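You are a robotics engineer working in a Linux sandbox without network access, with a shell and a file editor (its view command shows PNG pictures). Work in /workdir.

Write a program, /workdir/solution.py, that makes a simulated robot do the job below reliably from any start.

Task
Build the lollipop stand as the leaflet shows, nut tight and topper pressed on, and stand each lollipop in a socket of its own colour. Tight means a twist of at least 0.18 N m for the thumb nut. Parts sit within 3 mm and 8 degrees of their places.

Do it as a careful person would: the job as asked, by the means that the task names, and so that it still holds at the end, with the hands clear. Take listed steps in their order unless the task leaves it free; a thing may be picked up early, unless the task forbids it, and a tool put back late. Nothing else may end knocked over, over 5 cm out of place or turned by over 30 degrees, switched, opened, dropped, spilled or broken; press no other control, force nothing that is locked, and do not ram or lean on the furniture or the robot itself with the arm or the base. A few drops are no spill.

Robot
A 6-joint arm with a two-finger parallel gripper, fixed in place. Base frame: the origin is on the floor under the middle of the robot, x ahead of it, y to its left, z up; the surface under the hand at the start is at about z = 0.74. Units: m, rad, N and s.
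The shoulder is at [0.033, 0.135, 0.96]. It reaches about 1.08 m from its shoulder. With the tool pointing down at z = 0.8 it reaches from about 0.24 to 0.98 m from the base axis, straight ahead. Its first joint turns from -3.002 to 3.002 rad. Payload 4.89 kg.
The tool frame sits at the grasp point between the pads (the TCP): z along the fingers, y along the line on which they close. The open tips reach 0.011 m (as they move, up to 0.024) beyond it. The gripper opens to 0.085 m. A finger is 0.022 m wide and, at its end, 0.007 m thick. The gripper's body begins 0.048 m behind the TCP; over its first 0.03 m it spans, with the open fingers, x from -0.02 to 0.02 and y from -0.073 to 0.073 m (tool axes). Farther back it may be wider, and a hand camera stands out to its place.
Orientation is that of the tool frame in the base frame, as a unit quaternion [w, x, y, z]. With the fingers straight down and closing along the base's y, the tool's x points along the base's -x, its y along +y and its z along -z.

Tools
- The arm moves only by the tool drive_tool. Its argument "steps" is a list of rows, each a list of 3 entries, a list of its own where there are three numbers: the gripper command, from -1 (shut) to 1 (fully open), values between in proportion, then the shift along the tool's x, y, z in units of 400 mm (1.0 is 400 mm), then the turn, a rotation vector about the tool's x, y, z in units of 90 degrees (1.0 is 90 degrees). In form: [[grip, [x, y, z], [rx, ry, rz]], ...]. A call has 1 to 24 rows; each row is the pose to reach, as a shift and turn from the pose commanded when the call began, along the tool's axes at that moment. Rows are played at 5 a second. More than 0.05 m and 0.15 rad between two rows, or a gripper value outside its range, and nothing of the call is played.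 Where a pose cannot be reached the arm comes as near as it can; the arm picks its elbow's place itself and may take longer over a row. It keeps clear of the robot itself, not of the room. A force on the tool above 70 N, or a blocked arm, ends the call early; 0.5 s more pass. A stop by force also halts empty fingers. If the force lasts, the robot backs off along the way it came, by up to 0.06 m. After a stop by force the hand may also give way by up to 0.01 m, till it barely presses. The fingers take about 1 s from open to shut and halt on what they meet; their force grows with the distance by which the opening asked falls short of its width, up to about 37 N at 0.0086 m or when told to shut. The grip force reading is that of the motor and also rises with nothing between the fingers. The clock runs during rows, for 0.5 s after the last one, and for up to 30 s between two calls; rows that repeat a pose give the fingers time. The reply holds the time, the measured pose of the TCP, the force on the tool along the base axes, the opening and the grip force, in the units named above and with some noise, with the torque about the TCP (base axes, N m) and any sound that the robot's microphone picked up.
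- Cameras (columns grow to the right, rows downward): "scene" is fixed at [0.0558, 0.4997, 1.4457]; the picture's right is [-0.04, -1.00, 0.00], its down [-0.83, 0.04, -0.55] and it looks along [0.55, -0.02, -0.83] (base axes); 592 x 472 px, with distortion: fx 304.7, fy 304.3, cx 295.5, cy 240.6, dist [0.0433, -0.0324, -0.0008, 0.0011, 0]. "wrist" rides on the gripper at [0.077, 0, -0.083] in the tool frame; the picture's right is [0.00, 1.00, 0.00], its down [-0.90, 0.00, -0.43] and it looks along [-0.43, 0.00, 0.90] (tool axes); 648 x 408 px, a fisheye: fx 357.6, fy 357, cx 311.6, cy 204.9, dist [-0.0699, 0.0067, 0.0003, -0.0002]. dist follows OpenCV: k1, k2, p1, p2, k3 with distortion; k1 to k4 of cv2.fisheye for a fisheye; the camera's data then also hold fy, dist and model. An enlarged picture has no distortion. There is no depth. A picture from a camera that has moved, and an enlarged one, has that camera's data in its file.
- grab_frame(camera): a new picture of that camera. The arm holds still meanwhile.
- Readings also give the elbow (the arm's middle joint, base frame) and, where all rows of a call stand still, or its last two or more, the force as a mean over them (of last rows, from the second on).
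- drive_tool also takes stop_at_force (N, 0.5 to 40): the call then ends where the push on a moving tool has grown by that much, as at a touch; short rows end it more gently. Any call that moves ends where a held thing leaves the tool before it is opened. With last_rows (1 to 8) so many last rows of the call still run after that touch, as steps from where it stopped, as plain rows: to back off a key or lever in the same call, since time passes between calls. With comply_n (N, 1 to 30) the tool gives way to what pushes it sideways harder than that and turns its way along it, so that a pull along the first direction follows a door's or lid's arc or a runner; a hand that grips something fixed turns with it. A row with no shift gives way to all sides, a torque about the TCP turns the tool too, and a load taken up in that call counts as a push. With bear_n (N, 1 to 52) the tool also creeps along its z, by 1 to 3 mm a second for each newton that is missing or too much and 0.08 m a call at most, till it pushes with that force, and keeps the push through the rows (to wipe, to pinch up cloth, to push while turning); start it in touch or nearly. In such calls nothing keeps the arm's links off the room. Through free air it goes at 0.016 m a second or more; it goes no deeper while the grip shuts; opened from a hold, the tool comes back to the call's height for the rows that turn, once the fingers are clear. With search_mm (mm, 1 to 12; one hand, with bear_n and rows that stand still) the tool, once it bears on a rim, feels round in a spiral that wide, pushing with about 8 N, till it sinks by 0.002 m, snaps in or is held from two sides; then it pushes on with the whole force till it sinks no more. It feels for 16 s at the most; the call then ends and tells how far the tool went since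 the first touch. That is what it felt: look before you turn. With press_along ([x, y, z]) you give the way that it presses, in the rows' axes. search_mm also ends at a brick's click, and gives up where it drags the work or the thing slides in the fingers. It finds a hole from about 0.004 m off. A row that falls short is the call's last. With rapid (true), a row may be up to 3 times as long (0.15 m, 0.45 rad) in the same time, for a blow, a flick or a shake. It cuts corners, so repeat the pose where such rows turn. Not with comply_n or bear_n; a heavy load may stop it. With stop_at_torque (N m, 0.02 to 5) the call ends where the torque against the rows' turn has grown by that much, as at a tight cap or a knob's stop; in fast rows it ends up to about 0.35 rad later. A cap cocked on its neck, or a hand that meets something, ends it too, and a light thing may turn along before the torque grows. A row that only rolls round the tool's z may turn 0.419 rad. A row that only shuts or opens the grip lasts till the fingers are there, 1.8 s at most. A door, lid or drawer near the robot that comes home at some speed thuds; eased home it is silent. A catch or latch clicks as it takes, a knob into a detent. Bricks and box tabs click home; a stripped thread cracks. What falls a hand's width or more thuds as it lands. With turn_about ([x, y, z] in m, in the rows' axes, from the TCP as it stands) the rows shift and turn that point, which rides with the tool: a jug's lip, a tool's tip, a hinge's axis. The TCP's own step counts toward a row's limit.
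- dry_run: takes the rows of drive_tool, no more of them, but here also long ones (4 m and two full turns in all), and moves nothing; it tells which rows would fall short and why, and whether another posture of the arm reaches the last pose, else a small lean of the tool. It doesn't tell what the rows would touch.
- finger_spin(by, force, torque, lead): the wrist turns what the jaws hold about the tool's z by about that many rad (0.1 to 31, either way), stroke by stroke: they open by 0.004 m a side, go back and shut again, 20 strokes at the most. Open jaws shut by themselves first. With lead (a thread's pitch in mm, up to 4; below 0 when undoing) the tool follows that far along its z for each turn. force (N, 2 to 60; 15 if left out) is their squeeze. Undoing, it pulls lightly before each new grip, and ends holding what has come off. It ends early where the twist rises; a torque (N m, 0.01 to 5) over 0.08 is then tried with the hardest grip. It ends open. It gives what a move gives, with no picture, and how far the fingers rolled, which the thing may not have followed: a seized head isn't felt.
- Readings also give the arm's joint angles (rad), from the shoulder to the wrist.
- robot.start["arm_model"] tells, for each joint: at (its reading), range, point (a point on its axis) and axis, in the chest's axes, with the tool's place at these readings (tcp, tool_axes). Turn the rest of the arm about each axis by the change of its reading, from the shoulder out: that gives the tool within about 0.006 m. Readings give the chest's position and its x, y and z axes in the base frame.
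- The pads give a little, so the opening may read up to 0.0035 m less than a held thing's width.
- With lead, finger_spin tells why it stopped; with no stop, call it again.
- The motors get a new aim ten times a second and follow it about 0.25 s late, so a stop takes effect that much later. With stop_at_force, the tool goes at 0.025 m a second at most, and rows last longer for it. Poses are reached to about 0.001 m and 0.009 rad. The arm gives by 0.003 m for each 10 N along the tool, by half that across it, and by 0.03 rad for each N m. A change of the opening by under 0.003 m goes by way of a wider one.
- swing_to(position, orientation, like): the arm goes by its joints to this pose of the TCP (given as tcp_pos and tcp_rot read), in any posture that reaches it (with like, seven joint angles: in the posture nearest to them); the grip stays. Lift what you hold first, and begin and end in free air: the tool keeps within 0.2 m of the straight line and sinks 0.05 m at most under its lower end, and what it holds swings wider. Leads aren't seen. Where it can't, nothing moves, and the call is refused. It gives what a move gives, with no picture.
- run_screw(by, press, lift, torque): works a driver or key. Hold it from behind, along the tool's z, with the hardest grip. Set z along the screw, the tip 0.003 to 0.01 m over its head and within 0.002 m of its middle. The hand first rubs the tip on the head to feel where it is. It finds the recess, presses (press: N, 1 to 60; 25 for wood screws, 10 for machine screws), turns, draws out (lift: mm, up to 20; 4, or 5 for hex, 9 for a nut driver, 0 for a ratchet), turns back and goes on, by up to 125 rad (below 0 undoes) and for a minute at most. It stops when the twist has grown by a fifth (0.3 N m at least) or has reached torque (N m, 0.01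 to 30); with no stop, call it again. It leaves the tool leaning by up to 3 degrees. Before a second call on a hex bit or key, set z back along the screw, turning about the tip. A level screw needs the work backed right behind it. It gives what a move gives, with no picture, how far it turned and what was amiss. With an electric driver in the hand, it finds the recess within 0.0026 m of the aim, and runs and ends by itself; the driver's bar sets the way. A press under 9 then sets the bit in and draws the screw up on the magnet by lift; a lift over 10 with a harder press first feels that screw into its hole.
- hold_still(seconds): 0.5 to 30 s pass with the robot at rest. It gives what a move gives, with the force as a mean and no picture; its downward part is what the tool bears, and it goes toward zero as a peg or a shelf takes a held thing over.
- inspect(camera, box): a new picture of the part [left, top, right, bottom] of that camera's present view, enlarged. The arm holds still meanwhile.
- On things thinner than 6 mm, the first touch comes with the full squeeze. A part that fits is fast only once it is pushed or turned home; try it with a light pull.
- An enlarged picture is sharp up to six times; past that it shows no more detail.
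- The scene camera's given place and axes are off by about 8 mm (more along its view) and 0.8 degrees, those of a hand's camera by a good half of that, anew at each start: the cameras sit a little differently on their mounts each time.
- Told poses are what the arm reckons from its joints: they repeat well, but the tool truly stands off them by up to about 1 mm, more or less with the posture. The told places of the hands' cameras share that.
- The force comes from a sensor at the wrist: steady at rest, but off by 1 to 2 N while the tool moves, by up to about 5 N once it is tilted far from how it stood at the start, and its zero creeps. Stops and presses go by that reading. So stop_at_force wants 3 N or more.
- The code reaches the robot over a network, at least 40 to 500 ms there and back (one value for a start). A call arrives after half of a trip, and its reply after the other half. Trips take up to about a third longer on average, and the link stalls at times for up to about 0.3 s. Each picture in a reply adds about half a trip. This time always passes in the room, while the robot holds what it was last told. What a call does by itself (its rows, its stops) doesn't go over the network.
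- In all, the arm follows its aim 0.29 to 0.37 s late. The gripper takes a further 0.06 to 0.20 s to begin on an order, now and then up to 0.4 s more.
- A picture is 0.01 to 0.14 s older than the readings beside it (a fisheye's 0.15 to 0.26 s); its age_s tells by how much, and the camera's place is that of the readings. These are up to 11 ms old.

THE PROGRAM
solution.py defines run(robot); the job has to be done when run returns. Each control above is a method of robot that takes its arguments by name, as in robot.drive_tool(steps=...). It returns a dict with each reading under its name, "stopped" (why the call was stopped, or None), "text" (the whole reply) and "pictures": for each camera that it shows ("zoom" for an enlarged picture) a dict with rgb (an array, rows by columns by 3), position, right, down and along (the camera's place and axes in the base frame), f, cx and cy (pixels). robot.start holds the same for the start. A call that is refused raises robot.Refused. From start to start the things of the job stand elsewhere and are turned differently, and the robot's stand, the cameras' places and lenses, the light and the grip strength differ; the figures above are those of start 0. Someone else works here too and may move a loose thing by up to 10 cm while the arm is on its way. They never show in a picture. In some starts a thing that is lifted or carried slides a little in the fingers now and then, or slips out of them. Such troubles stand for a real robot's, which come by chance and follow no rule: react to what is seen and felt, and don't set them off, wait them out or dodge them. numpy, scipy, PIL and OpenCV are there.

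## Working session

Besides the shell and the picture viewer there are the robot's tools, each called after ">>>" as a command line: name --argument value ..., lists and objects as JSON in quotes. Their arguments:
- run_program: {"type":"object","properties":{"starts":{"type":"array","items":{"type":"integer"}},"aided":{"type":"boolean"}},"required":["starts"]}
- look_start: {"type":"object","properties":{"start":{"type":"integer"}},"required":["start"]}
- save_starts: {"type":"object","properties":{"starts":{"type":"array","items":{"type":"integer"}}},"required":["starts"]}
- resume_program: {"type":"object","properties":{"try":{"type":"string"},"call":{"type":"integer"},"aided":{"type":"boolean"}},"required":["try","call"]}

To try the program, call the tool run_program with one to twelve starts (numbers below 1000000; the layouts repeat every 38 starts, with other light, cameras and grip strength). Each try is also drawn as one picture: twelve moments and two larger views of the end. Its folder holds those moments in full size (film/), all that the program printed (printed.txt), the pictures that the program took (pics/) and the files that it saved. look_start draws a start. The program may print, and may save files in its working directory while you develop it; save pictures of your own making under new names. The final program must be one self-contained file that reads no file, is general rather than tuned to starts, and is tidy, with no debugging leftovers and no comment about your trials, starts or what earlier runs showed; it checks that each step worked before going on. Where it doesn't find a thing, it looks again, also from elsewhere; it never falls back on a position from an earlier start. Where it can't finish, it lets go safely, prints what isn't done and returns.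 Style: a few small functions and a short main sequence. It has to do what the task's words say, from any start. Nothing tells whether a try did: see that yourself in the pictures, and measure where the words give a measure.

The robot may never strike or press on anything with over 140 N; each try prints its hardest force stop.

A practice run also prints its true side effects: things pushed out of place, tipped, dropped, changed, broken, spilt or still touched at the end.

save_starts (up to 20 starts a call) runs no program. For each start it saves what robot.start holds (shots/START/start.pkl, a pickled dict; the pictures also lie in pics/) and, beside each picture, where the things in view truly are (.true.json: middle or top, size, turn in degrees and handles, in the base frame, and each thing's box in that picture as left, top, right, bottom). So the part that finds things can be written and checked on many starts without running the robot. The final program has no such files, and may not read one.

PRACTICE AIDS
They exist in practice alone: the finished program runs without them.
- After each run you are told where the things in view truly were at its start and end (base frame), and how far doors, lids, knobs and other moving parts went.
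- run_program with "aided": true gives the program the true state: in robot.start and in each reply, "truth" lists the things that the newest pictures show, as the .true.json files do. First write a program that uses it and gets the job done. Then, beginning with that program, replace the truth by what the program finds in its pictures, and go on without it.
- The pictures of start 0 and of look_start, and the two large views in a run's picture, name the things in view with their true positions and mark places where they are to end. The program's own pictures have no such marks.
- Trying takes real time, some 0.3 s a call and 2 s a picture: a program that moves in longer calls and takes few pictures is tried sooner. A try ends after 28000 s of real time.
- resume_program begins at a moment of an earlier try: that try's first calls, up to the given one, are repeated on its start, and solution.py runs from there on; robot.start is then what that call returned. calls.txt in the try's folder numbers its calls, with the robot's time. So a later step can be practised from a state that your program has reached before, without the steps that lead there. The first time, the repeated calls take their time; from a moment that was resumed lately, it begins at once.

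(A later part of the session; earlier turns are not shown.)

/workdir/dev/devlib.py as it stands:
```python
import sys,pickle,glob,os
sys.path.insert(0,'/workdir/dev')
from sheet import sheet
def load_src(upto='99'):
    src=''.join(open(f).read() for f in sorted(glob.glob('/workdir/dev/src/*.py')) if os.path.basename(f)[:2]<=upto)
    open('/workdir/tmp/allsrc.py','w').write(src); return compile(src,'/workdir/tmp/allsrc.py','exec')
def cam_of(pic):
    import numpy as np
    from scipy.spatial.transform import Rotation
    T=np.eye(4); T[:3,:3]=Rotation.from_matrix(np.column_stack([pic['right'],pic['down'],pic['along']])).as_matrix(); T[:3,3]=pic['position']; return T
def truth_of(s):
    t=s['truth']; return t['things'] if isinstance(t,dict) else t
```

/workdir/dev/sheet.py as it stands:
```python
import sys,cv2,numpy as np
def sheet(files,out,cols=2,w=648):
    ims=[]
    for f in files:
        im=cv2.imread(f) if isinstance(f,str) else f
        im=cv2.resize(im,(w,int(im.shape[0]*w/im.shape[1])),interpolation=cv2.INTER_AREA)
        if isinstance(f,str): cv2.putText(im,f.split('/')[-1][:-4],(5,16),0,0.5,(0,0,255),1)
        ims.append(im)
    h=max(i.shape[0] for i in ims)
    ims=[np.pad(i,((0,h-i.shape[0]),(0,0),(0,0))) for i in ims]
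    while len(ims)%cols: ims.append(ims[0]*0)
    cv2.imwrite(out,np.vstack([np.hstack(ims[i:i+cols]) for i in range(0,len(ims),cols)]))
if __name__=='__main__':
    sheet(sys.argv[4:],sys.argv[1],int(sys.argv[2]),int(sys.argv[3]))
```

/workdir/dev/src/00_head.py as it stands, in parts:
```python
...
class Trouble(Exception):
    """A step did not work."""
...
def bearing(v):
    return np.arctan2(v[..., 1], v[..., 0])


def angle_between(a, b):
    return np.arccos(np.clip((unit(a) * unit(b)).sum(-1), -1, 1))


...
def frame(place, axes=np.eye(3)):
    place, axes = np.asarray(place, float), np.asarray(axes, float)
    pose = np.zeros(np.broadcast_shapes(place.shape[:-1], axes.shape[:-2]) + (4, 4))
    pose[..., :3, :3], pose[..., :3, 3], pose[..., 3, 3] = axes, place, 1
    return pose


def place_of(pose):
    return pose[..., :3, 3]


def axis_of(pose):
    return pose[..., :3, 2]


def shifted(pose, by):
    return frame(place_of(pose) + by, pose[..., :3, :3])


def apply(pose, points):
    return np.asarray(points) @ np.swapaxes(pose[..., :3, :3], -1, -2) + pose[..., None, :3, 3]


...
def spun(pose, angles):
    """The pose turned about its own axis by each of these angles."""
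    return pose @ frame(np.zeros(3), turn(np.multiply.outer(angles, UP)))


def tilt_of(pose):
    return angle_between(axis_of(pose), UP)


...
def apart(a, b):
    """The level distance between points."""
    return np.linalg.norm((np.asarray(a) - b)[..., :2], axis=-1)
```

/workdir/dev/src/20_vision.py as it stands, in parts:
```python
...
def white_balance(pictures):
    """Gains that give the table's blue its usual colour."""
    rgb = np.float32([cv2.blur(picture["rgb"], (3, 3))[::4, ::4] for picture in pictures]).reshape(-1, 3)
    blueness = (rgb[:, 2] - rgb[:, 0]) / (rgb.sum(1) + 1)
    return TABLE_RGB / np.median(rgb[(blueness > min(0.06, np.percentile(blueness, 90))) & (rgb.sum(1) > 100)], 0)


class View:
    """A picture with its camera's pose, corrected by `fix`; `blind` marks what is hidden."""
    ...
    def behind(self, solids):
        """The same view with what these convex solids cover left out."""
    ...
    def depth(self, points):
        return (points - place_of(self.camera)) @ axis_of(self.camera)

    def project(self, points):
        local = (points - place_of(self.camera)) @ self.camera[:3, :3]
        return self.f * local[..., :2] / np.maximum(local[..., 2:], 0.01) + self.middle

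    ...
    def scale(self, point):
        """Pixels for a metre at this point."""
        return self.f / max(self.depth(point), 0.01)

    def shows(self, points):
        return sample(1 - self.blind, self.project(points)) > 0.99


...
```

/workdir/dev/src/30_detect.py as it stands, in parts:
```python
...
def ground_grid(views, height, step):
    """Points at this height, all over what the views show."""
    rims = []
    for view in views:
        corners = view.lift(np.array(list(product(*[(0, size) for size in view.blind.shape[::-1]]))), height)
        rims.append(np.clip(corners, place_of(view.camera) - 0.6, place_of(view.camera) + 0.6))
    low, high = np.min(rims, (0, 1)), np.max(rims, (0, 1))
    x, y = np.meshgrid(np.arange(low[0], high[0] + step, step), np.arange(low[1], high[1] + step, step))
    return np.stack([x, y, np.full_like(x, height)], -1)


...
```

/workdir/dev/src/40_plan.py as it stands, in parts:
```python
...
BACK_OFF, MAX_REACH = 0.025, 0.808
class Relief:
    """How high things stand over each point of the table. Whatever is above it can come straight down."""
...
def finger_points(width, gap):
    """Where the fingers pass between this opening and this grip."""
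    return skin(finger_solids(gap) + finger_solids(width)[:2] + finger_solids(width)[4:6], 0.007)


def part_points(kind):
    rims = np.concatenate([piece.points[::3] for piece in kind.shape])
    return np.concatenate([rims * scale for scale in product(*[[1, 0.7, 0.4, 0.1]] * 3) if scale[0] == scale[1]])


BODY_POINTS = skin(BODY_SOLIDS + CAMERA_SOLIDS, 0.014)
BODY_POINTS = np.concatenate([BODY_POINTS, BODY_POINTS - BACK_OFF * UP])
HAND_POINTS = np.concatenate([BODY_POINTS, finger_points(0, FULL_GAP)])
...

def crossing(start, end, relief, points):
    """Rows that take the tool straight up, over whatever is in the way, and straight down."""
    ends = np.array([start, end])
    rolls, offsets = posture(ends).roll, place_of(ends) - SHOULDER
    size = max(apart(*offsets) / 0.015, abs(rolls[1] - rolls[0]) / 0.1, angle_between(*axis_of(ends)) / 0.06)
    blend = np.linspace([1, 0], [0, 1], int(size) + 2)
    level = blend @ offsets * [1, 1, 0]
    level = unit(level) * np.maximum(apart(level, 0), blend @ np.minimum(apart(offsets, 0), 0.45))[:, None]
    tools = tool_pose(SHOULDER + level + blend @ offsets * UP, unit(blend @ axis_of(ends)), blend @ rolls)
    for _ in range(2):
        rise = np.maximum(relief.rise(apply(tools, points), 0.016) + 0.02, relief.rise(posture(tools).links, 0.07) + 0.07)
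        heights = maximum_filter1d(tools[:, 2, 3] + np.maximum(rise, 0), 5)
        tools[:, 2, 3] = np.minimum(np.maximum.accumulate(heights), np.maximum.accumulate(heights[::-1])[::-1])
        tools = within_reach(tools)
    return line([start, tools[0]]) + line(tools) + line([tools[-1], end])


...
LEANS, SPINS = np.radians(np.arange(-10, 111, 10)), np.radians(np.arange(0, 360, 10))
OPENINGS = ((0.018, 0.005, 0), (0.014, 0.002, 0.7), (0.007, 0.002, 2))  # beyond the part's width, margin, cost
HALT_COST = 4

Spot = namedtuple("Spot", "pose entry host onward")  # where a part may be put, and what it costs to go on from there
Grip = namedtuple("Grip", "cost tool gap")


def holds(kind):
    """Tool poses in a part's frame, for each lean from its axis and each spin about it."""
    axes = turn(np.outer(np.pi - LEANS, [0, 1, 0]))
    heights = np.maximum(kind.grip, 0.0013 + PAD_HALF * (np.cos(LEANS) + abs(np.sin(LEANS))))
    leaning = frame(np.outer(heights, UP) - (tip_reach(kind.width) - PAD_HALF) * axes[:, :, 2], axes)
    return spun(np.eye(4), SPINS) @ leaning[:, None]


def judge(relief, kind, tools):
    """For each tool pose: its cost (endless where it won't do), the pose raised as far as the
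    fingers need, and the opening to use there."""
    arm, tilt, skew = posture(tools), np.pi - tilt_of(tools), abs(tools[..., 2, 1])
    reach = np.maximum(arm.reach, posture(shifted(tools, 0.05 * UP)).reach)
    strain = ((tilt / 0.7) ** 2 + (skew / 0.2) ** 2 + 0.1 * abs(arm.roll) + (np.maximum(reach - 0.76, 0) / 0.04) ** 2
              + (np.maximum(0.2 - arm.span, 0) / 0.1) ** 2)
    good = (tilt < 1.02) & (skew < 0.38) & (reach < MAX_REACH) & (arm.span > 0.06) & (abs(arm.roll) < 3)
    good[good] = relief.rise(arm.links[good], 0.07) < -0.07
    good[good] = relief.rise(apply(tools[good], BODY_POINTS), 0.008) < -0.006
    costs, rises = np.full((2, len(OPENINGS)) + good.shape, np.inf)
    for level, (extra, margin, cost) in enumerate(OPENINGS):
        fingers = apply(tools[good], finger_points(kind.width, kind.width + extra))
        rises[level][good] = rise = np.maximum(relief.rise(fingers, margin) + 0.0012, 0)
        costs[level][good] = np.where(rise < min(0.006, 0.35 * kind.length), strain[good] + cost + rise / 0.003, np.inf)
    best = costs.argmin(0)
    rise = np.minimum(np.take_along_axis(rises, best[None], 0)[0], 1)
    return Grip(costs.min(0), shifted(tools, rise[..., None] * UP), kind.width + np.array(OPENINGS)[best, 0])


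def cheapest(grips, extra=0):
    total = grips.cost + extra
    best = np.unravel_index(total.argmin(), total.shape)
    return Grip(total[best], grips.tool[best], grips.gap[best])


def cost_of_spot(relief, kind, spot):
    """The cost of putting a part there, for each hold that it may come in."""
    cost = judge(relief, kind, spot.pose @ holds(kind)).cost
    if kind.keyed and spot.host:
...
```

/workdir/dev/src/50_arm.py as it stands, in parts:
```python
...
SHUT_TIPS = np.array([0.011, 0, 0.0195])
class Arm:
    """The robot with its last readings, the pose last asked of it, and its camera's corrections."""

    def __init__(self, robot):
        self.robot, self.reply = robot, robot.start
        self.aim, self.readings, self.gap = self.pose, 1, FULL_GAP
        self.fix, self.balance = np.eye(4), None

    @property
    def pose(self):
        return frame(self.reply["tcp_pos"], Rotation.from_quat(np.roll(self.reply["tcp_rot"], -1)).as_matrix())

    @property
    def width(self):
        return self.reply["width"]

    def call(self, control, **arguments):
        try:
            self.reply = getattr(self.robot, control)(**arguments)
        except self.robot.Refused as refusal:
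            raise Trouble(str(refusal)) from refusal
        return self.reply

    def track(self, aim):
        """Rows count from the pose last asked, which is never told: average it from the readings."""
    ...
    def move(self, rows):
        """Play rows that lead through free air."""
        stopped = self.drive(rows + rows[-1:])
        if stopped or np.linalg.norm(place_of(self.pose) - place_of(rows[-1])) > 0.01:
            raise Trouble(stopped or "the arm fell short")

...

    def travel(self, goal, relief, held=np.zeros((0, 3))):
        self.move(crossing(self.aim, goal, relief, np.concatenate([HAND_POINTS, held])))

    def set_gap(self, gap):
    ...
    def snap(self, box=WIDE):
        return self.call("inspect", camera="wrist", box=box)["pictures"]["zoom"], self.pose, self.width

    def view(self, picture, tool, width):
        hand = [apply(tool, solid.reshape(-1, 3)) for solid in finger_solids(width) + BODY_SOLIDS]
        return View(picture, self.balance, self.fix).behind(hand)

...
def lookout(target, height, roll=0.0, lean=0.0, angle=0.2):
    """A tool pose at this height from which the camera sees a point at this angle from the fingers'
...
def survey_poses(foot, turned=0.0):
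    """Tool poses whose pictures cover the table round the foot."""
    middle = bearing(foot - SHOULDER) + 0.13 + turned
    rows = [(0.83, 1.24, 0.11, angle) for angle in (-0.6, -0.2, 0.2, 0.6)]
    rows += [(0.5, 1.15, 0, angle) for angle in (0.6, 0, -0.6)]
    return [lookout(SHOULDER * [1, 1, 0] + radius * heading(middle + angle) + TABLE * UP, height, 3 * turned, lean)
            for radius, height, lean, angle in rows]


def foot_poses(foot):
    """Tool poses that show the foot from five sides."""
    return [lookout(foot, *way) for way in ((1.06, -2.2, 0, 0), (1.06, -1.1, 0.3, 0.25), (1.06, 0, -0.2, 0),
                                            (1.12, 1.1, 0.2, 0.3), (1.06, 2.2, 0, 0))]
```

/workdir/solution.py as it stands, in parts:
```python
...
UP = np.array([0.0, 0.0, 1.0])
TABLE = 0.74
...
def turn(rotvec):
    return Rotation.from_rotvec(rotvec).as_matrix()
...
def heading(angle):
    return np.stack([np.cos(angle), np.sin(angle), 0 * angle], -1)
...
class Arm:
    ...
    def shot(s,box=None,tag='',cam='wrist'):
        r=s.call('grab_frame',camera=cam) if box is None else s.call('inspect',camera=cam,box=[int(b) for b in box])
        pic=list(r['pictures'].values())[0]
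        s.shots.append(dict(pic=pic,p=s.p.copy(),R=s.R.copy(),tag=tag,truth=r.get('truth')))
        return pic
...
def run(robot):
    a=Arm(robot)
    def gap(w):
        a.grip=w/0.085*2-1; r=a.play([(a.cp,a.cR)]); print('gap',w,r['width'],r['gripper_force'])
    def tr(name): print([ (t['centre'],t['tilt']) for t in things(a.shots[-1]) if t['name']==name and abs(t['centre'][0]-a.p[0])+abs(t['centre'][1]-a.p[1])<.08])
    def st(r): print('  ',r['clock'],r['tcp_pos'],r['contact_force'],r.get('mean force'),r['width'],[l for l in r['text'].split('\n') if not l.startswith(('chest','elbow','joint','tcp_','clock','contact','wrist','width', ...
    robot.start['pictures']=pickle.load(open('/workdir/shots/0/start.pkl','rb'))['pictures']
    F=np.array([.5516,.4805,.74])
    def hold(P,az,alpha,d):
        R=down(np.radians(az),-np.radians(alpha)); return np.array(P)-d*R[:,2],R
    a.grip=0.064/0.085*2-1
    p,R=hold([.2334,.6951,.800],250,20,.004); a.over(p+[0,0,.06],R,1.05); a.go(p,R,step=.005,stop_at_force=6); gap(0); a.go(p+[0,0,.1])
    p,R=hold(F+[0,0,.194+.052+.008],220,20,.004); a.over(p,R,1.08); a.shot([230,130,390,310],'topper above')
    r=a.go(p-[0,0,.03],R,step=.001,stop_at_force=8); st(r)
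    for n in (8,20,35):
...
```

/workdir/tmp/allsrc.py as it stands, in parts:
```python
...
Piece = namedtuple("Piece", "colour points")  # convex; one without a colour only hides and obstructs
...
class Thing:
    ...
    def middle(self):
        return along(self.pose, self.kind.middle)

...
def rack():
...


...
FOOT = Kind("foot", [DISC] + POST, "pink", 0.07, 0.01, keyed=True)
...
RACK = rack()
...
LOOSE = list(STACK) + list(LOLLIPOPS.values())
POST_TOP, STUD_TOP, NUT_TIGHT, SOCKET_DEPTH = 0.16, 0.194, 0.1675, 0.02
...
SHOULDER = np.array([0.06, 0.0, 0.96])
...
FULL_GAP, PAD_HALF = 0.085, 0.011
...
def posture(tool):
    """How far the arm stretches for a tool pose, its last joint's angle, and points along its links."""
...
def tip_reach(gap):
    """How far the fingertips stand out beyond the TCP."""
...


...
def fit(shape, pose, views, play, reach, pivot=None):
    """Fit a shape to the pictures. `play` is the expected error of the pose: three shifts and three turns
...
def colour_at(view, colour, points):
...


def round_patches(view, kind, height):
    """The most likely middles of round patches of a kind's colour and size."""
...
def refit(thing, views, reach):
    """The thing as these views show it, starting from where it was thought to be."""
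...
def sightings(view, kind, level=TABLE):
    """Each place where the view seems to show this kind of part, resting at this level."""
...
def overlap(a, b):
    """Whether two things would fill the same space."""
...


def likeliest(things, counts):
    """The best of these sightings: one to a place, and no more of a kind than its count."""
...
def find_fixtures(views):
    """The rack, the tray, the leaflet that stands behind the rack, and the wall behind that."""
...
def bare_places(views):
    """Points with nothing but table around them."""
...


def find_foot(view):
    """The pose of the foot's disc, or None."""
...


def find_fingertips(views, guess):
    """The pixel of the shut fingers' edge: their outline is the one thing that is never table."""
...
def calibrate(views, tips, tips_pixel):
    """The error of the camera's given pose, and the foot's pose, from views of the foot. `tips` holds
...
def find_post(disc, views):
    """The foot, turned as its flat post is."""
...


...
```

```bash
cd /workdir; python3 - <<'E'
import pickle
s=pickle.load(open('shots/0/start.pkl','rb'))
print([ (j.get('range')) for j in s['arm_model']['joints']] if 'joints' in s['arm_model'] else s['arm_model'])
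p='dev/src/40_plan.py'; s=open(p).read()
s=s.replace('''    return np.concatenate([rims * scale for scale in product(*[[1, 0.7, 0.4, 0.1]] * 3) if scale[0] == scale[1]])
''','''    return np.concatenate([rims * scale for scale in (1, 0.75, 0.5, 0.25)])
''')
s=s.replace('''def crossing(start, end, relief, points):''','''def made_safe(tools, relief, points):
    """These poses, raised until the arm and these points of the tool are well clear."""
    rise = np.maximum(relief.rise(apply(tools, points), 0.016) + 0.02, relief.rise(posture(tools).links, 0.07) + 0.07)
    return shifted(tools, np.maximum(rise, 0)[..., None] * UP)


def crossing(start, end, relief, points):''')
s=s.replace('''        rise = np.maximum(relief.rise(apply(tools, points), 0.016) + 0.02, relief.rise(posture(tools).links, 0.07) + 0.07)
        heights = maximum_filter1d(tools[:, 2, 3] + np.maximum(rise, 0), 5)
''','''        heights = maximum_filter1d(made_safe(tools, relief, points)[:, 2, 3], 5)
''')
s=s[:s.index('Spot = namedtuple')]+'''Grip = namedtuple("Grip", "cost tool gap")


@dataclass(eq=False)
class Spot:
    """Where a part may be put: a pose on a host, or on the table without one."""
    seat: np.ndarray
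    host: Thing = None
    depth: float = 0  # how far the part slides on to its seat
    onward: float = 0  # the cost of taking it on from there

    @property
    def pose(self):
        return self.host.pose @ self.seat if self.host else self.seat


def holds(kind):
    """Tool poses in a part's frame, for each lean from its axis and each spin about it."""
    axes = turn(np.outer(np.pi - LEANS, [0, 1, 0]))
    heights = np.maximum(kind.grip, 0.0013 + PAD_HALF * (np.cos(LEANS) + abs(np.sin(LEANS))))
    leaning = frame(np.outer(heights, UP) - (tip_reach(kind.width) - PAD_HALF) * axes[:, :, 2], axes)
    return spun(np.eye(4), SPINS) @ leaning[:, None]


def judge(relief, kind, tools):
    """For each tool pose: its cost (endless where it won't do), the pose raised as far as the
    fingers need, and the opening to use there."""
    arm, tilt, skew = posture(tools), np.pi - tilt_of(tools), abs(tools[..., 2, 1])
    reach = np.maximum(arm.reach, posture(shifted(tools, 0.05 * UP)).reach)
    strain = ((tilt / 0.7) ** 2 + (skew / 0.2) ** 2 + 0.1 * abs(arm.roll) + (np.maximum(reach - 0.76, 0) / 0.04) ** 2
              + (np.maximum(0.2 - arm.span, 0) / 0.1) ** 2)
    good = (tilt < 1.02) & (skew < 0.38) & (reach < MAX_REACH) & (arm.span > 0.06) & (abs(arm.roll) < 3)
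    good[good] = relief.rise(arm.links[good], 0.07) < -0.07
    good[good] = relief.rise(apply(tools[good], BODY_POINTS), 0.008) < -0.006
    costs, rises = np.full((2, len(OPENINGS)) + good.shape, np.inf)
    for level, (extra, margin, cost) in enumerate(OPENINGS):
        fingers = apply(tools[good], finger_points(kind.width, kind.width + extra))
        rises[level][good] = rise = np.maximum(relief.rise(fingers, margin) + 0.0012, 0)
        costs[level][good] = np.where(rise < min(0.006, 0.35 * kind.length), strain[good] + cost + rise / 0.003, np.inf)
    best = costs.argmin(0)
    rise = np.minimum(np.take_along_axis(rises, best[None], 0)[0], 1)
    return Grip(costs.min(0), shifted(tools, rise[..., None] * UP), kind.width + np.array(OPENINGS)[best, 0])


def effort(tools, present):
    """The cost of getting to these tool poses."""
    return (0.3 * abs(posture(tools).roll - posture(present).roll) + 2 * apart(place_of(tools), place_of(present))
            + 0.6 * angle_between(axis_of(tools), axis_of(present)))


def cheapest(grips, extra):
    total = grips.cost + extra
    best = np.unravel_index(total.argmin(), total.shape)
    return Grip(total[best], grips.tool[best], grips.gap[best])


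def cost_of_spot(relief, kind, spot):
    """The cost of putting a part there, for each hold that it may come in."""
    cost = judge(relief, kind, spot.pose @ holds(kind)).cost
    if kind.keyed and spot.host:
        return np.minimum(cost, np.roll(cost, len(SPINS) // 2, 1))
    return cost.min(1, keepdims=True) + 0 * SPINS


def pick_options(thing, obstacles):
    """Every grip on a thing where it is. A ring that lies on its side may be stood on either end."""
    kind, poses = thing.kind, [thing.pose]
    if kind.keyed:
        obstacles = obstacles + [piece.points for piece in thing.pieces if piece.colour not in (None, "hole")]
    if kind.middle == kind.length / 2 and tilt_of(thing.pose) > 1:
        poses.append(thing.pose @ frame(kind.length * UP, turn([np.pi, 0, 0])))
    poses = np.array(poses)[:, None, None]
    return judge(Relief(obstacles), kind, poses @ holds(kind))


def plan_pick(scene, thing, goals, present):
    """The best grip on a thing, and the spots to take it to: the goals and, where it has to change
    its hold on the way, halts. Without goals, any halt will do."""
    kind, obstacles = thing.kind, solids_of(scene.things(but=thing))
    relief, picks = Relief(obstacles), pick_options(thing, obstacles)
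    onward = reduce(np.minimum, [cost_of_spot(relief, kind, goal) for goal in goals], np.inf)
    halts = scene.halts(kind, relief) if cheapest(picks, onward).cost > picks.cost.min() + HALT_COST + 2 else []
    costs = [cost_of_spot(relief, kind, halt) for halt in halts]
    for _ in range(2):
        for halt, cost in zip(halts, costs):
            halt.onward = HALT_COST + (cost + (onward if goals else 0)).min()
            onward = np.minimum(onward, cost + halt.onward)
    return cheapest(picks, onward + effort(picks.tool, present)), goals + halts


def plan_put(scene, kind, hold, spots, present):
    """The best of these spots for a part that has this pose in the hand, and the grip that leaves it there."""
    relief, options = Relief(solids_of(scene.things())), [(Grip(np.inf, None, None), None)]
    for spot in spots:
        tools = spun(spot.pose, np.array([0, np.pi]) if kind.keyed and spot.host else SPINS) @ inv(hold)
        options.append((cheapest(judge(relief, kind, tools), spot.onward + effort(tools, present)), spot))
    return min(options, key=lambda option: option[0].cost)
'''
open(p,'w').write(s)
p='dev/src/50_arm.py'; s=open(p).read()
s=s[:s.index('    return [lookout(foot, *way)')]+'''    return [lookout(foot, *way) for way in ((1.06, -2.2, 0.25, 0.2), (1.06, -1.1, 0, 0), (1.06, 0, -0.2, 0.25),
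                                            (1.14, 1.1, 0, 0.3), (1.06, 2.2, 0.1, -0.05))]
'''
s=s.replace('''    def travel(self, goal, relief, held=np.zeros((0, 3))):
        self.move(crossing(self.aim, goal, relief, np.concatenate([HAND_POINTS, held])))
''','''    @property
    def points(self):
        """Points all over the hand and what it holds."""
        held = [apply(self.held.pose, part_points(self.held.kind))] if self.held else []
        return np.concatenate([HAND_POINTS] + held)

    def travel(self, goal, relief):
        self.move(crossing(self.aim, goal, relief, self.points))
''')
s=s.replace('''        self.fix, self.balance = np.eye(4), None
''','''        self.fix, self.balance = np.eye(4), None
        self.held = None  # a thing with its pose in the tool's frame
''')
open(p,'w').write(s)
E
cat > dev/src/55_scene.py <<'E'


# ---------------------------------------------------------------- what is where

class Scene:
    """The fixtures, the stand with all that is on it, and the loose parts."""

    def __init__(self, views, foot):
        self.rack, self.tray, self.leaflet, self.wall = find_fixtures(views)
        self.foot, self.stand, self.loose, self.doubts = foot, [foot], [], []
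        self.bare = bare_places(views)
        self.discover(views, LOOSE)

    def things(self, but=None):
        return [thing for thing in [self.rack, self.tray, self.leaflet, self.wall] + self.stand + self.loose
                if thing is not but]

    def relief(self):
        """For crossing the table: it also clears loose parts that have been moved unseen."""
        return Relief(solids_of(self.things(but=self.wall)), TABLE + 0.07)

    def unhidden(self, view, thing):
        """The view without what may stand in front of a thing."""
        others = solids_of(other for other in self.things(but=self.wall) if other is not thing)
        return view.behind(points for points in others if points[:, 2].max() > thing.middle[2]
                           and 0 < view.depth(points.mean(0)) < view.depth(thing.middle))

    def discover(self, views, kinds):
        """Look for those parts of these kinds whose places are not known."""
        known = self.stand + self.loose
        counts = {kind: kind.count - sum(thing.kind is kind for thing in known) for kind in kinds}
        views = [view.behind(solids_of(self.stand + [self.leaflet])) for view in views]
        found = [thing for view in views for kind in kinds if counts[kind] > 0 for thing in sightings(view, kind)
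                 if not any(overlap(thing, other) for other in self.loose)]
        for thing in found:
            thing.score -= 0.2 * sum(doubt.kind is thing.kind and overlap(thing, doubt) for doubt in self.doubts)
        for thing in likeliest([thing for thing in found if thing.score > 0.3], counts):
            again = refit(thing, views, 0.006)
            self.loose.append(again if again.score > 0.5 else thing)

    def observe(self, view):
        """Bring the loose parts up to date with a view."""
        for thing in list(self.loose):
            if view.shows(thing.middle) and (clear := self.unhidden(view, thing)).shows(thing.middle):
                seen = refit(thing, [clear], 0.006) if view.depth(thing.middle) < 0.3 else None
                if seen and seen.score > 0.7:
                    thing.pose = seen.pose
                elif is_gone(thing, clear):
                    self.loose.remove(thing)
        self.discover([view], LOOSE)

    def confirm(self, thing, view):
        """Make sure of a thing from close by."""
        seen = refit(thing, [self.unhidden(view, thing)], 0.008)
        if seen.score > 0.55:
            thing.pose = seen.pose
        else:
            self.loose.remove(thing)
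            self.doubts.append(thing)
        self.observe(view)
        if thing not in self.loose:
            raise Trouble(f"the {thing.kind.name} is not where it was")

    def fit_stand(self, view, guess, reach):
        """Move the stand as a whole to where the view shows it, if it does."""
        shape = [Piece(piece.colour, apply(inv(self.foot.pose), piece.points))
                 for thing in self.stand for piece in thing.pieces]
        pose, score = fit(shape, guess, [view], (0.005, 0.005, 0.0005, 1e-6, 1e-6, 0.05), reach)
        if score > 0.5:
            change = pose @ inv(self.foot.pose)
            for thing in self.stand:
                thing.pose = change @ thing.pose
        return score > 0.5

    def fit_host(self, host, view):
        """Refine the pose of what a part is to go on or in."""
        if host is not self.rack and not self.fit_stand(view, self.foot.pose, 0.005):
            raise Trouble("the stand is not where it was")
        covers = [Piece(None, apply(inv(host.pose), points))
                  for points in solids_of(thing for thing in self.stand + self.loose if thing is not host)]
        play = (0.002, 0.002, 0.001, 0.003, 0.003, 0.04)
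        pose, score = fit(host.kind.shape + covers, host.pose, [view], play, 0.005 if host is self.rack else 0.003)
        if score > 0.4:
            host.pose = pose
        elif host is self.rack:
            raise Trouble("the rack is not where it was")

    def halts(self, kind, relief):
        """Free spots where a part may be left for a while: in the rack or on the table."""
        free = self.bare[(relief.rise(self.bare[:, None], max(0.07, kind.radius + 0.02)) < 0.001)
                         & (apart(self.bare, self.foot.middle) > 0.16 + kind.radius)]
        places = []
        for place in free[np.argsort(abs(apart(free, SHOULDER) - 0.55) + 0.3 * apart(free, self.foot.middle))]:
            if len(places) < 4 and all(apart(place, other) > 0.1 for other in places):
                places.append(place)
        spots = [Spot(frame(place)) for place in places] if kind.count == 1 else [
            Spot(frame(mouth - SOCKET_DEPTH * UP), self.rack, SOCKET_DEPTH) for _, mouth in RACK.sockets
            if relief.rise(apply(self.rack.pose, mouth), 0.016) < 0.002]
        for place, yaw in product(places if kind.lying and kind.length > 0.05 else [], (-1.5, 0, 1.5)):
            axes = turn((bearing(place - SHOULDER) + yaw) * UP) @ turn([0, kind.lying[0], 0])
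            spots.append(Spot(frame(place + kind.lying[1] * UP + 0.02 * axes[:, 2] * [1, 1, 0], axes)
                              @ frame(-kind.middle * UP)))
        return spots


def is_gone(thing, view):
    """Whether the view shows bare table or board where a thing should be."""
    ring = thing.middle + 0.75 * thing.kind.radius * heading(np.arange(12) * np.pi / 6)
    own, table, wood = (colour_at(view, colour, ring).mean() for colour in (thing.kind.colour, "table", "wood"))
    return own < 0.25 and table + wood > 0.6


def roughly_find_foot(arm, high):
    """Where the foot is: from the fixed camera, or else from a sweep with the hand's."""
    picture = arm.robot.start["pictures"]["scene"]
    foot = find_foot(View(picture, white_balance([picture])))
    for angle in np.array([0, 0.5, -0.5, 1, -1, 1.5, -1.5]) + bearing(place_of(arm.pose)):
        if foot is None:
            arm.travel(lookout(0.65 * heading(angle) + TABLE * UP, 1.24), high)
            picture = arm.snap()[0]
            foot = find_foot(View(picture, white_balance([picture])))
    if foot is None:
        raise Trouble("the foot is not in sight")
    return place_of(foot)


def survey(arm):
    """Look the table over with shut fingers, and measure the camera's own pose on the way."""
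    high, arm.gap = Relief([], TABLE + 0.265), 0
    foot = roughly_find_foot(arm, high)
    for turned in (0, 0.15, -0.15):
        try:
            shots = []
            for pose in foot_poses(foot) + survey_poses(foot, turned):
                arm.travel(pose, high)
                shots.append(arm.snap())
            arm.fix, arm.balance = np.eye(4), white_balance([shot[0] for shot in shots])
            views, tips = [View(shot[0], arm.balance) for shot in shots], [apply(shot[1], SHUT_TIPS)[0] for shot in shots]
            foot = next((place_of(disc) for disc in map(find_foot, views[::-1]) if disc is not None), foot)
            arm.fix, disc = calibrate(views[:5], tips, find_fingertips(views, views[0].project(tips[0])))
            views = [arm.view(*shot) for shot in shots]
            return Scene(views, find_post(disc, views[:5]))
        except Trouble as trouble:
            failure = trouble
    raise failure
E
cat > dev/build.sh <<'E'
#!/bin/bash
# usage: build.sh [extra files appended]  -> /workdir/solution.py
cd /workdir; cat dev/src/*.py "$@" > solution.py; python3 -m py_compile solution.py && wc -l solution.py
E
chmod +x dev/build.sh
cat > dev/x_survey.py <<'E'


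def run(robot):
    import pickle, time
    arm = Arm(robot); shots = []; snap = arm.snap
    def keep(*a):
        s = snap(*a); shots.append(s + (arm.reply.get("truth"),)); return s
    arm.snap = keep
    t = time.process_time()
    try:
        scene = survey(arm)
        print(len(shots), len(scene.loose), round(time.process_time() - t, 1), arm.reply["clock"])
    finally:
        pickle.dump((robot.start, shots), open("survey.pkl", "wb"))
E
dev/build.sh dev/x_survey.py
cat > dev/t_foot.py <<'E'
from devlib import *
exec(load_src('55'))
for n in range(38):
    st=pickle.load(open(f'../shots/{n}/start.pkl','rb')); p=st['pictures']['scene']
    import json
    d=json.load(open(f'../shots/{n}/pics/000_scene.true.json')); t=d['things'] if isinstance(d,dict) else d
    f=[x for x in t if x['name']=='stand foot']
    F=find_foot(View(p,white_balance([p])))
    print(n,None if F is None else (round(1e3*apart(place_of(F),np.array(f[0]['centre']))) if f else '?'),end='; ')
E
cd dev; python3 t_foot.py
```

```text
{'at': [0.20071, -0.29548, 0.0, 1.96175, 1.66766, 1.57149, 0.20019], 'range': [[-2.96706, 2.96706], [-1.65806, 1.95477], [0.0, 0.0], [0.03491, 2.86234], [-1.15192, 4.76475], [-2.96706, 2.96706], [-3.05433, 3.05433]], 'point': [[0.06, 0.0, 0.0], [0.0325, 0.1352, 0.0], [0.0325, 0.1352, 0.0], [-0.0627, -0.0178, 0.4066], [0.3197, 0.06, 0.3692], [0.2944, 0.1844, 0.3692], [0.3925, 0.2043, 0.2694]], 'axis': [[0.0, 0.0, 1.0], [-0.1993, 0.9799, 0.0], [0.0, 0.0, 0.0], [-0.1993, 0.9799, 0.0], [0.1993, -0.9799, 0.0], [-0.9799, -0.1993, -0.0016], [0.0017, -0.0004, -1.0]], 'slides': [False, False, False, False, False, False, False], 'tcp': [0.3928, 0.2043, 0.1274], 'tool_axes': [[-1.0, -0.0005, -0.0017], [-0.0005, 1.0, -0.0004], [0.0017, -0.0004, -1.0]]}
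1145 solution.py
0 4; 1 9; 2 None; 3 None; 4 None; 5 None; 6 4; 7 None; 8 None; 9 None; 10 None; 11 11; 12 None; 13 9; 14 4; 15 10; 16 None; 17 19; 18 None; 19 2; 20 None; 21 4; 22 7; 23 10; 24 10; 25 11; 26 None; 27 5; 28 None; 29 13; 30 13; 31 18; 32 None; 33 None; 34 None; 35 16; 36 None; 37 None; 
```

```bash
cd /workdir/dev; cat > t_foot.py <<'E'
from devlib import *
exec(load_src('55'))
ims=[]
for n in range(38):
    st=pickle.load(open(f'../shots/{n}/start.pkl','rb')); p=st['pictures']['scene']
    import json
    d=json.load(open(f'../shots/{n}/pics/000_scene.true.json')); t=d['things'] if isinstance(d,dict) else d
    f=[x for x in t if x['name']=='stand foot']
    v=View(p,white_balance([p])); F=round_patches(v,FOOT,TABLE+.01)
    print(n,[round(1e3*apart(x,np.array(f[0]['centre']))) if f else '?' for x in F],end='; ')
    if n in (2,3,4,5): ims+=[np.clip(v.rgb,0,255).astype('u1')[:,:,::-1].copy(),np.dstack([v.masks[k]*255 for k in ('table','red','pink')]).astype('u1')]
sheet(ims,'../tmp/a.png',4,450)
E
python3 t_foot.py
```

```text
0 [7]; 1 [9]; 2 []; 3 []; 4 []; 5 []; 6 [4]; 7 []; 8 [15]; 9 []; 10 []; 11 [4]; 12 [12]; 13 [11]; 14 [13]; 15 [20]; 16 []; 17 [15]; 18 []; 19 [7]; 20 []; 21 [4]; 22 [11]; 23 [6]; 24 [8]; 25 [16]; 26 []; 27 [8]; 28 []; 29 [2]; 30 [10]; 31 [16]; 32 []; 33 []; 34 []; 35 [26]; 36 []; 37 []; 
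```

View /workdir/tmp/a.png

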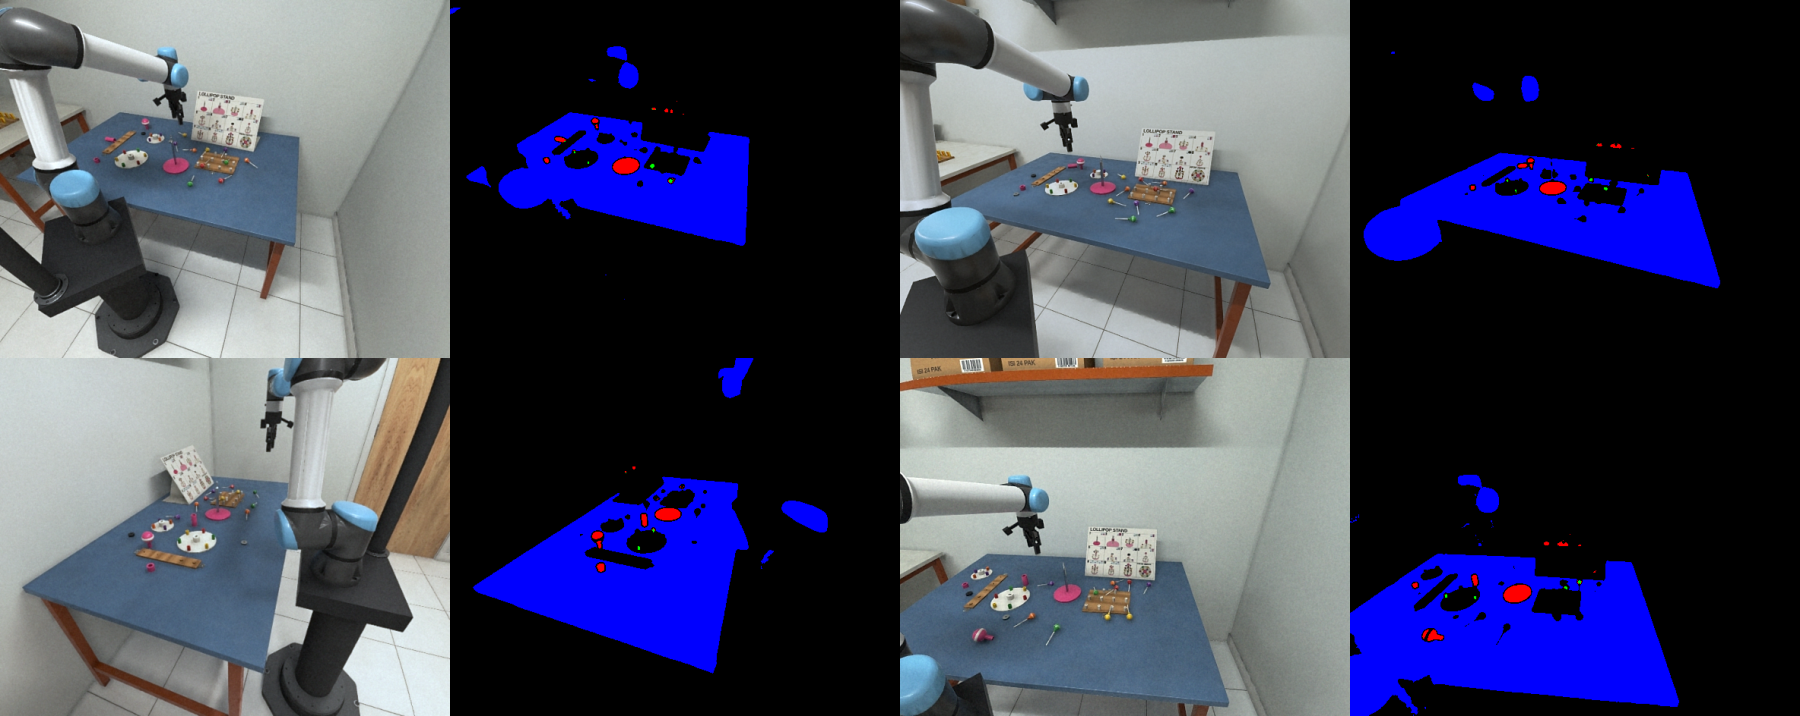

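```bash
cd /workdir/dev; python3 - <<'E'
from devlib import *
import cv2,numpy as np
ims=[]
for n in range(38):
    st=pickle.load(open(f'../shots/{n}/start.pkl','rb')); im=st['pictures']['scene']['rgb'][:,:,::-1].copy(); cv2.putText(im,str(n),(10,60),0,2,(0,0,255),4); ims.append(im)
sheet(ims,'../tmp/a.png',8,245)
E
```

```text
(no output)
```

View /workdir/tmp/a.png

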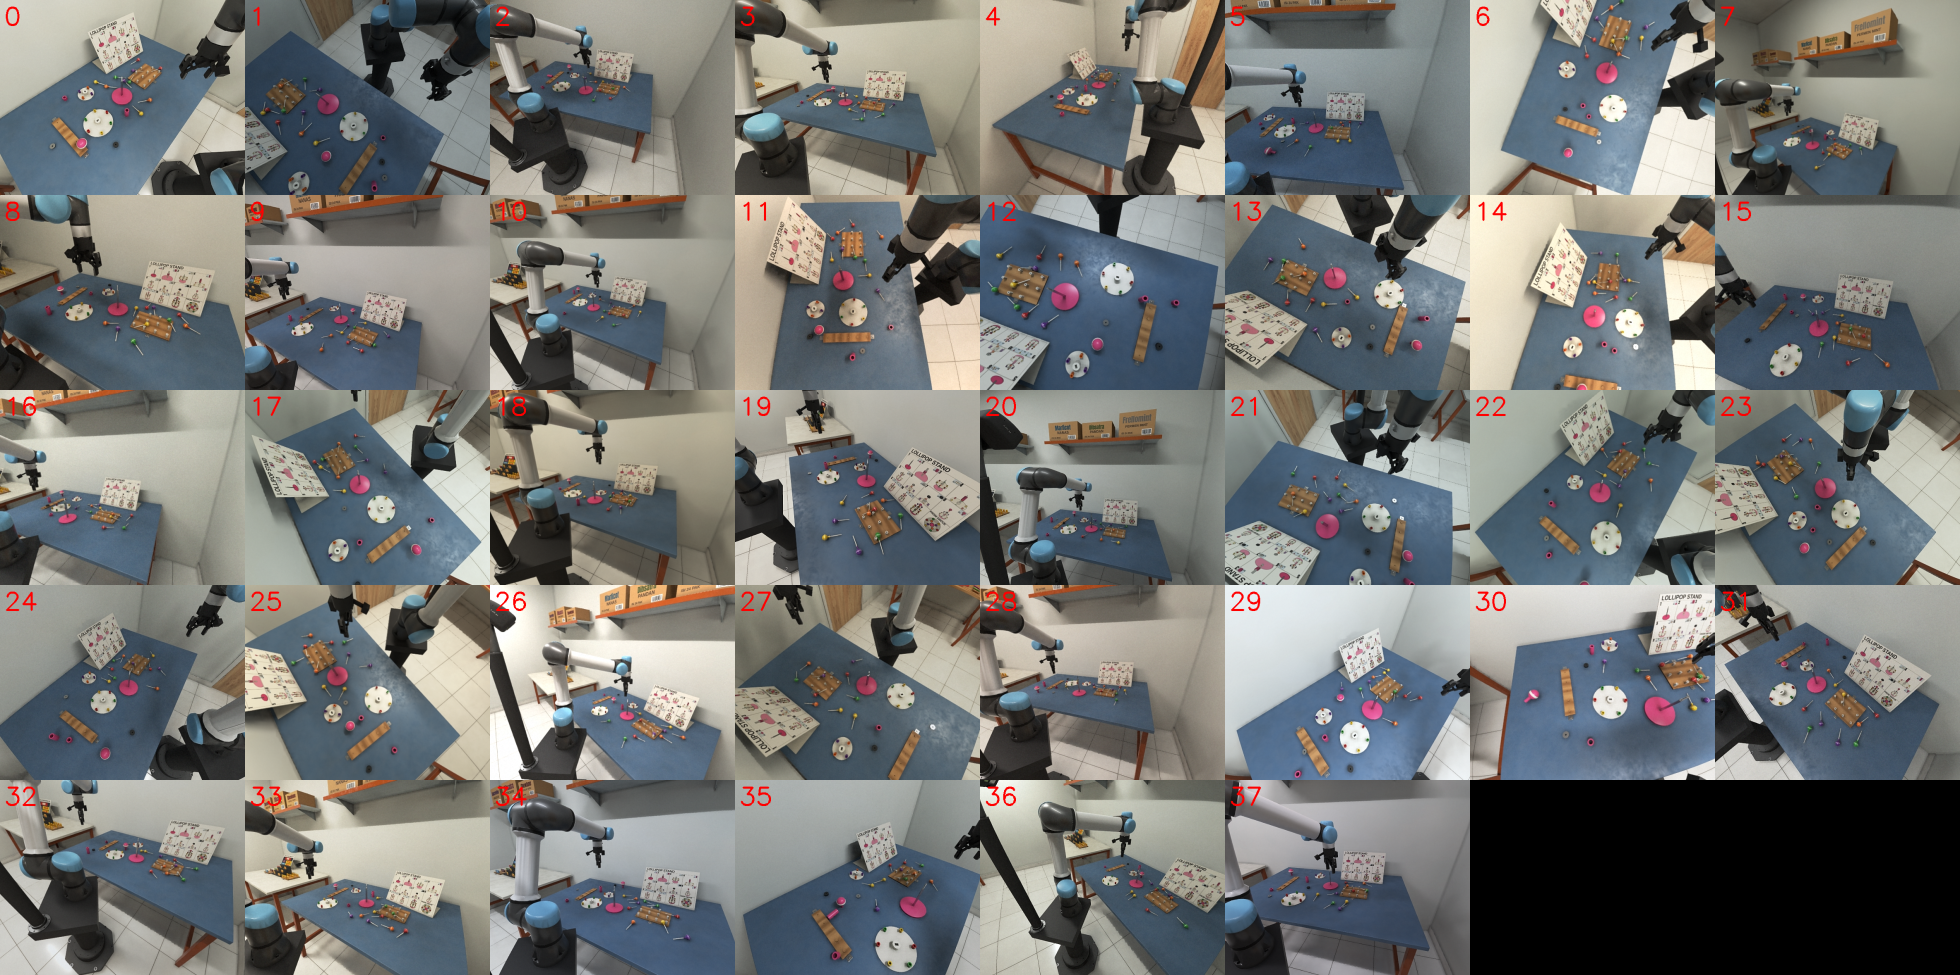

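```bash
cd /workdir/dev; python3 - <<'E'
from devlib import *
exec(load_src('55'))
import json
np.set_printoptions(precision=2,suppress=True)
rows=[]
for n in range(38):
    d=json.load(open(f'../shots/{n}/pics/000_scene.true.json')); t=d['things'] if isinstance(d,dict) else d
    rows.append({x['name'] for x in t})
print(set.union(*rows))
st=pickle.load(open(f'../shots/20/start.pkl','rb')); p=st['pictures']['scene']; print({k:v for k,v in p.items() if k!='rgb'})
cv2.imwrite('../tmp/a.png',cv2.resize(np.clip(p['rgb'][:,:,::-1]*1.3,0,255).astype('u1'),None,fx=2,fy=2))
E
```

```text
{'thumb nut', 'stand foot', 'large tier', 'small tier', 'long sleeve', 'collar', 'lollipop', 'short sleeve'}
{'position': array([ 0.05, -0.64,  1.45]), 'right': array([ 0.88, -0.47,  0.  ]), 'down': array([-0.1 , -0.19, -0.98]), 'along': array([ 0.46,  0.86, -0.21]), 'f': 287.8, 'cx': 295.5, 'cy': 240.6, 'fy': 287.4, 'dist': array([ 0.04, -0.03, -0.  ,  0.  ,  0.  ]), 'model': 'radial', 'age_s': 0.102}
```

View /workdir/tmp/a.png

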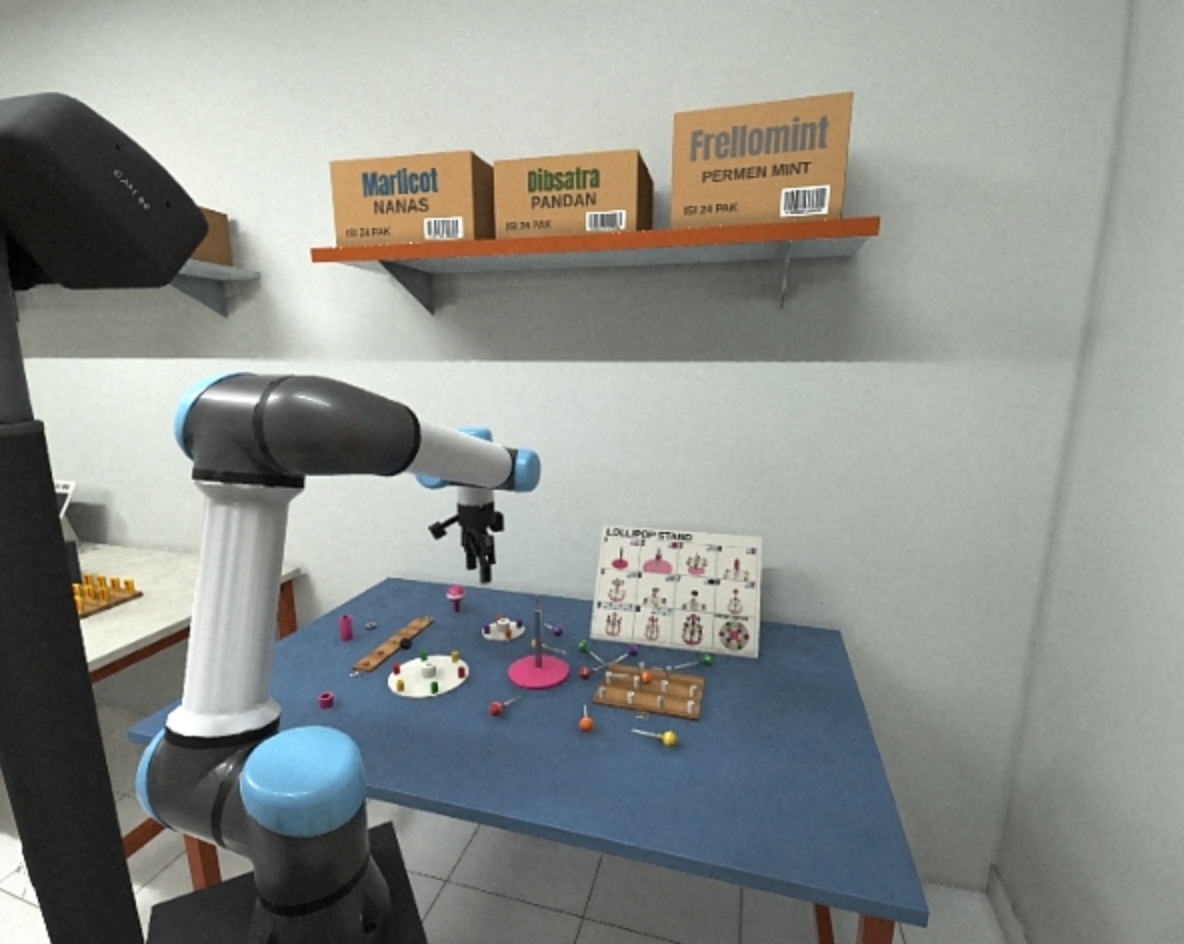

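```bash
cd /workdir; python3 - <<'E'
p='dev/src/30_detect.py'; s=open(p).read()
s=s.replace("place_of(view.camera) - 0.6, place_of(view.camera) + 0.6))","place_of(view.camera) - 240 * step, place_of(view.camera) + 240 * step))")
open(p,'w').write(s)
p='dev/src/50_arm.py'; s=open(p).read()
s=s.replace('''    rows = [(0.83, 1.24, 0.11, angle) for angle in (-0.6, -0.2, 0.2, 0.6)]
    rows += [(0.5, 1.15, 0, angle) for angle in (0.6, 0, -0.6)]
''','''    far = min(apart(foot, SHOULDER) + 0.27, 0.83)
    rows = [(far, 1.24, 0.11, angle) for angle in (-0.6, -0.2, 0.2, 0.6)]
    rows += [(far / 2 + 0.1, 1.15, 0, angle) for angle in (0.6, 0, -0.6)]
''')
open(p,'w').write(s)
p='dev/src/55_scene.py'; s=open(p).read()
a=s.index('def roughly_find_foot'); b=s.index('def survey(arm)')
s=s[:a]+'''def roughly_find_foot(arm, high):
    """Where the foot is: from the fixed camera, or else from a sweep with the hand's."""
    picture = arm.robot.start["pictures"]["scene"]
    for angle in np.array([0, 0.5, -0.5, 1, -1, 1.5, -1.5, 0]) + bearing(place_of(arm.pose)):
        for spot in round_patches(View(picture, white_balance([picture])), FOOT, TABLE + FOOT.middle):
            return spot
        arm.travel(lookout(0.6 * heading(angle) + TABLE * UP, 1.24), high)
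        picture = arm.snap()[0]
    raise Trouble("the foot is not in sight")


'''+s[b:]
open(p,'w').write(s)
E
cd dev; sed -i '/ims/d' t_foot.py; python3 t_foot.py; ./build.sh dev/x_survey.py
```

```text
0 [4, 685]; 1 [14]; 2 [15]; 3 [27, 903, 382]; 4 [31]; 5 [10, 644]; 6 [14]; 7 [18]; 8 [21, 657]; 9 [23, 543]; 10 [22, 759]; 11 [13]; 12 [13]; 13 [15]; 14 [12]; 15 [21]; 16 [27, 880]; 17 [12]; 18 [12, 1074]; 19 [7, 456]; 20 [36, 731]; 21 [3]; 22 [6]; 23 [8]; 24 [7]; 25 [11]; 26 [8, 679]; 27 [6]; 28 [29, 1023]; 29 [6]; 30 [10, 875]; 31 [16, 521]; 32 [16, 946, 918]; 33 [24, 711]; 34 [14, 893, 850]; 35 [26, 880]; 36 [17, 681]; 37 [23, 837, 812]; 1143 solution.py
```

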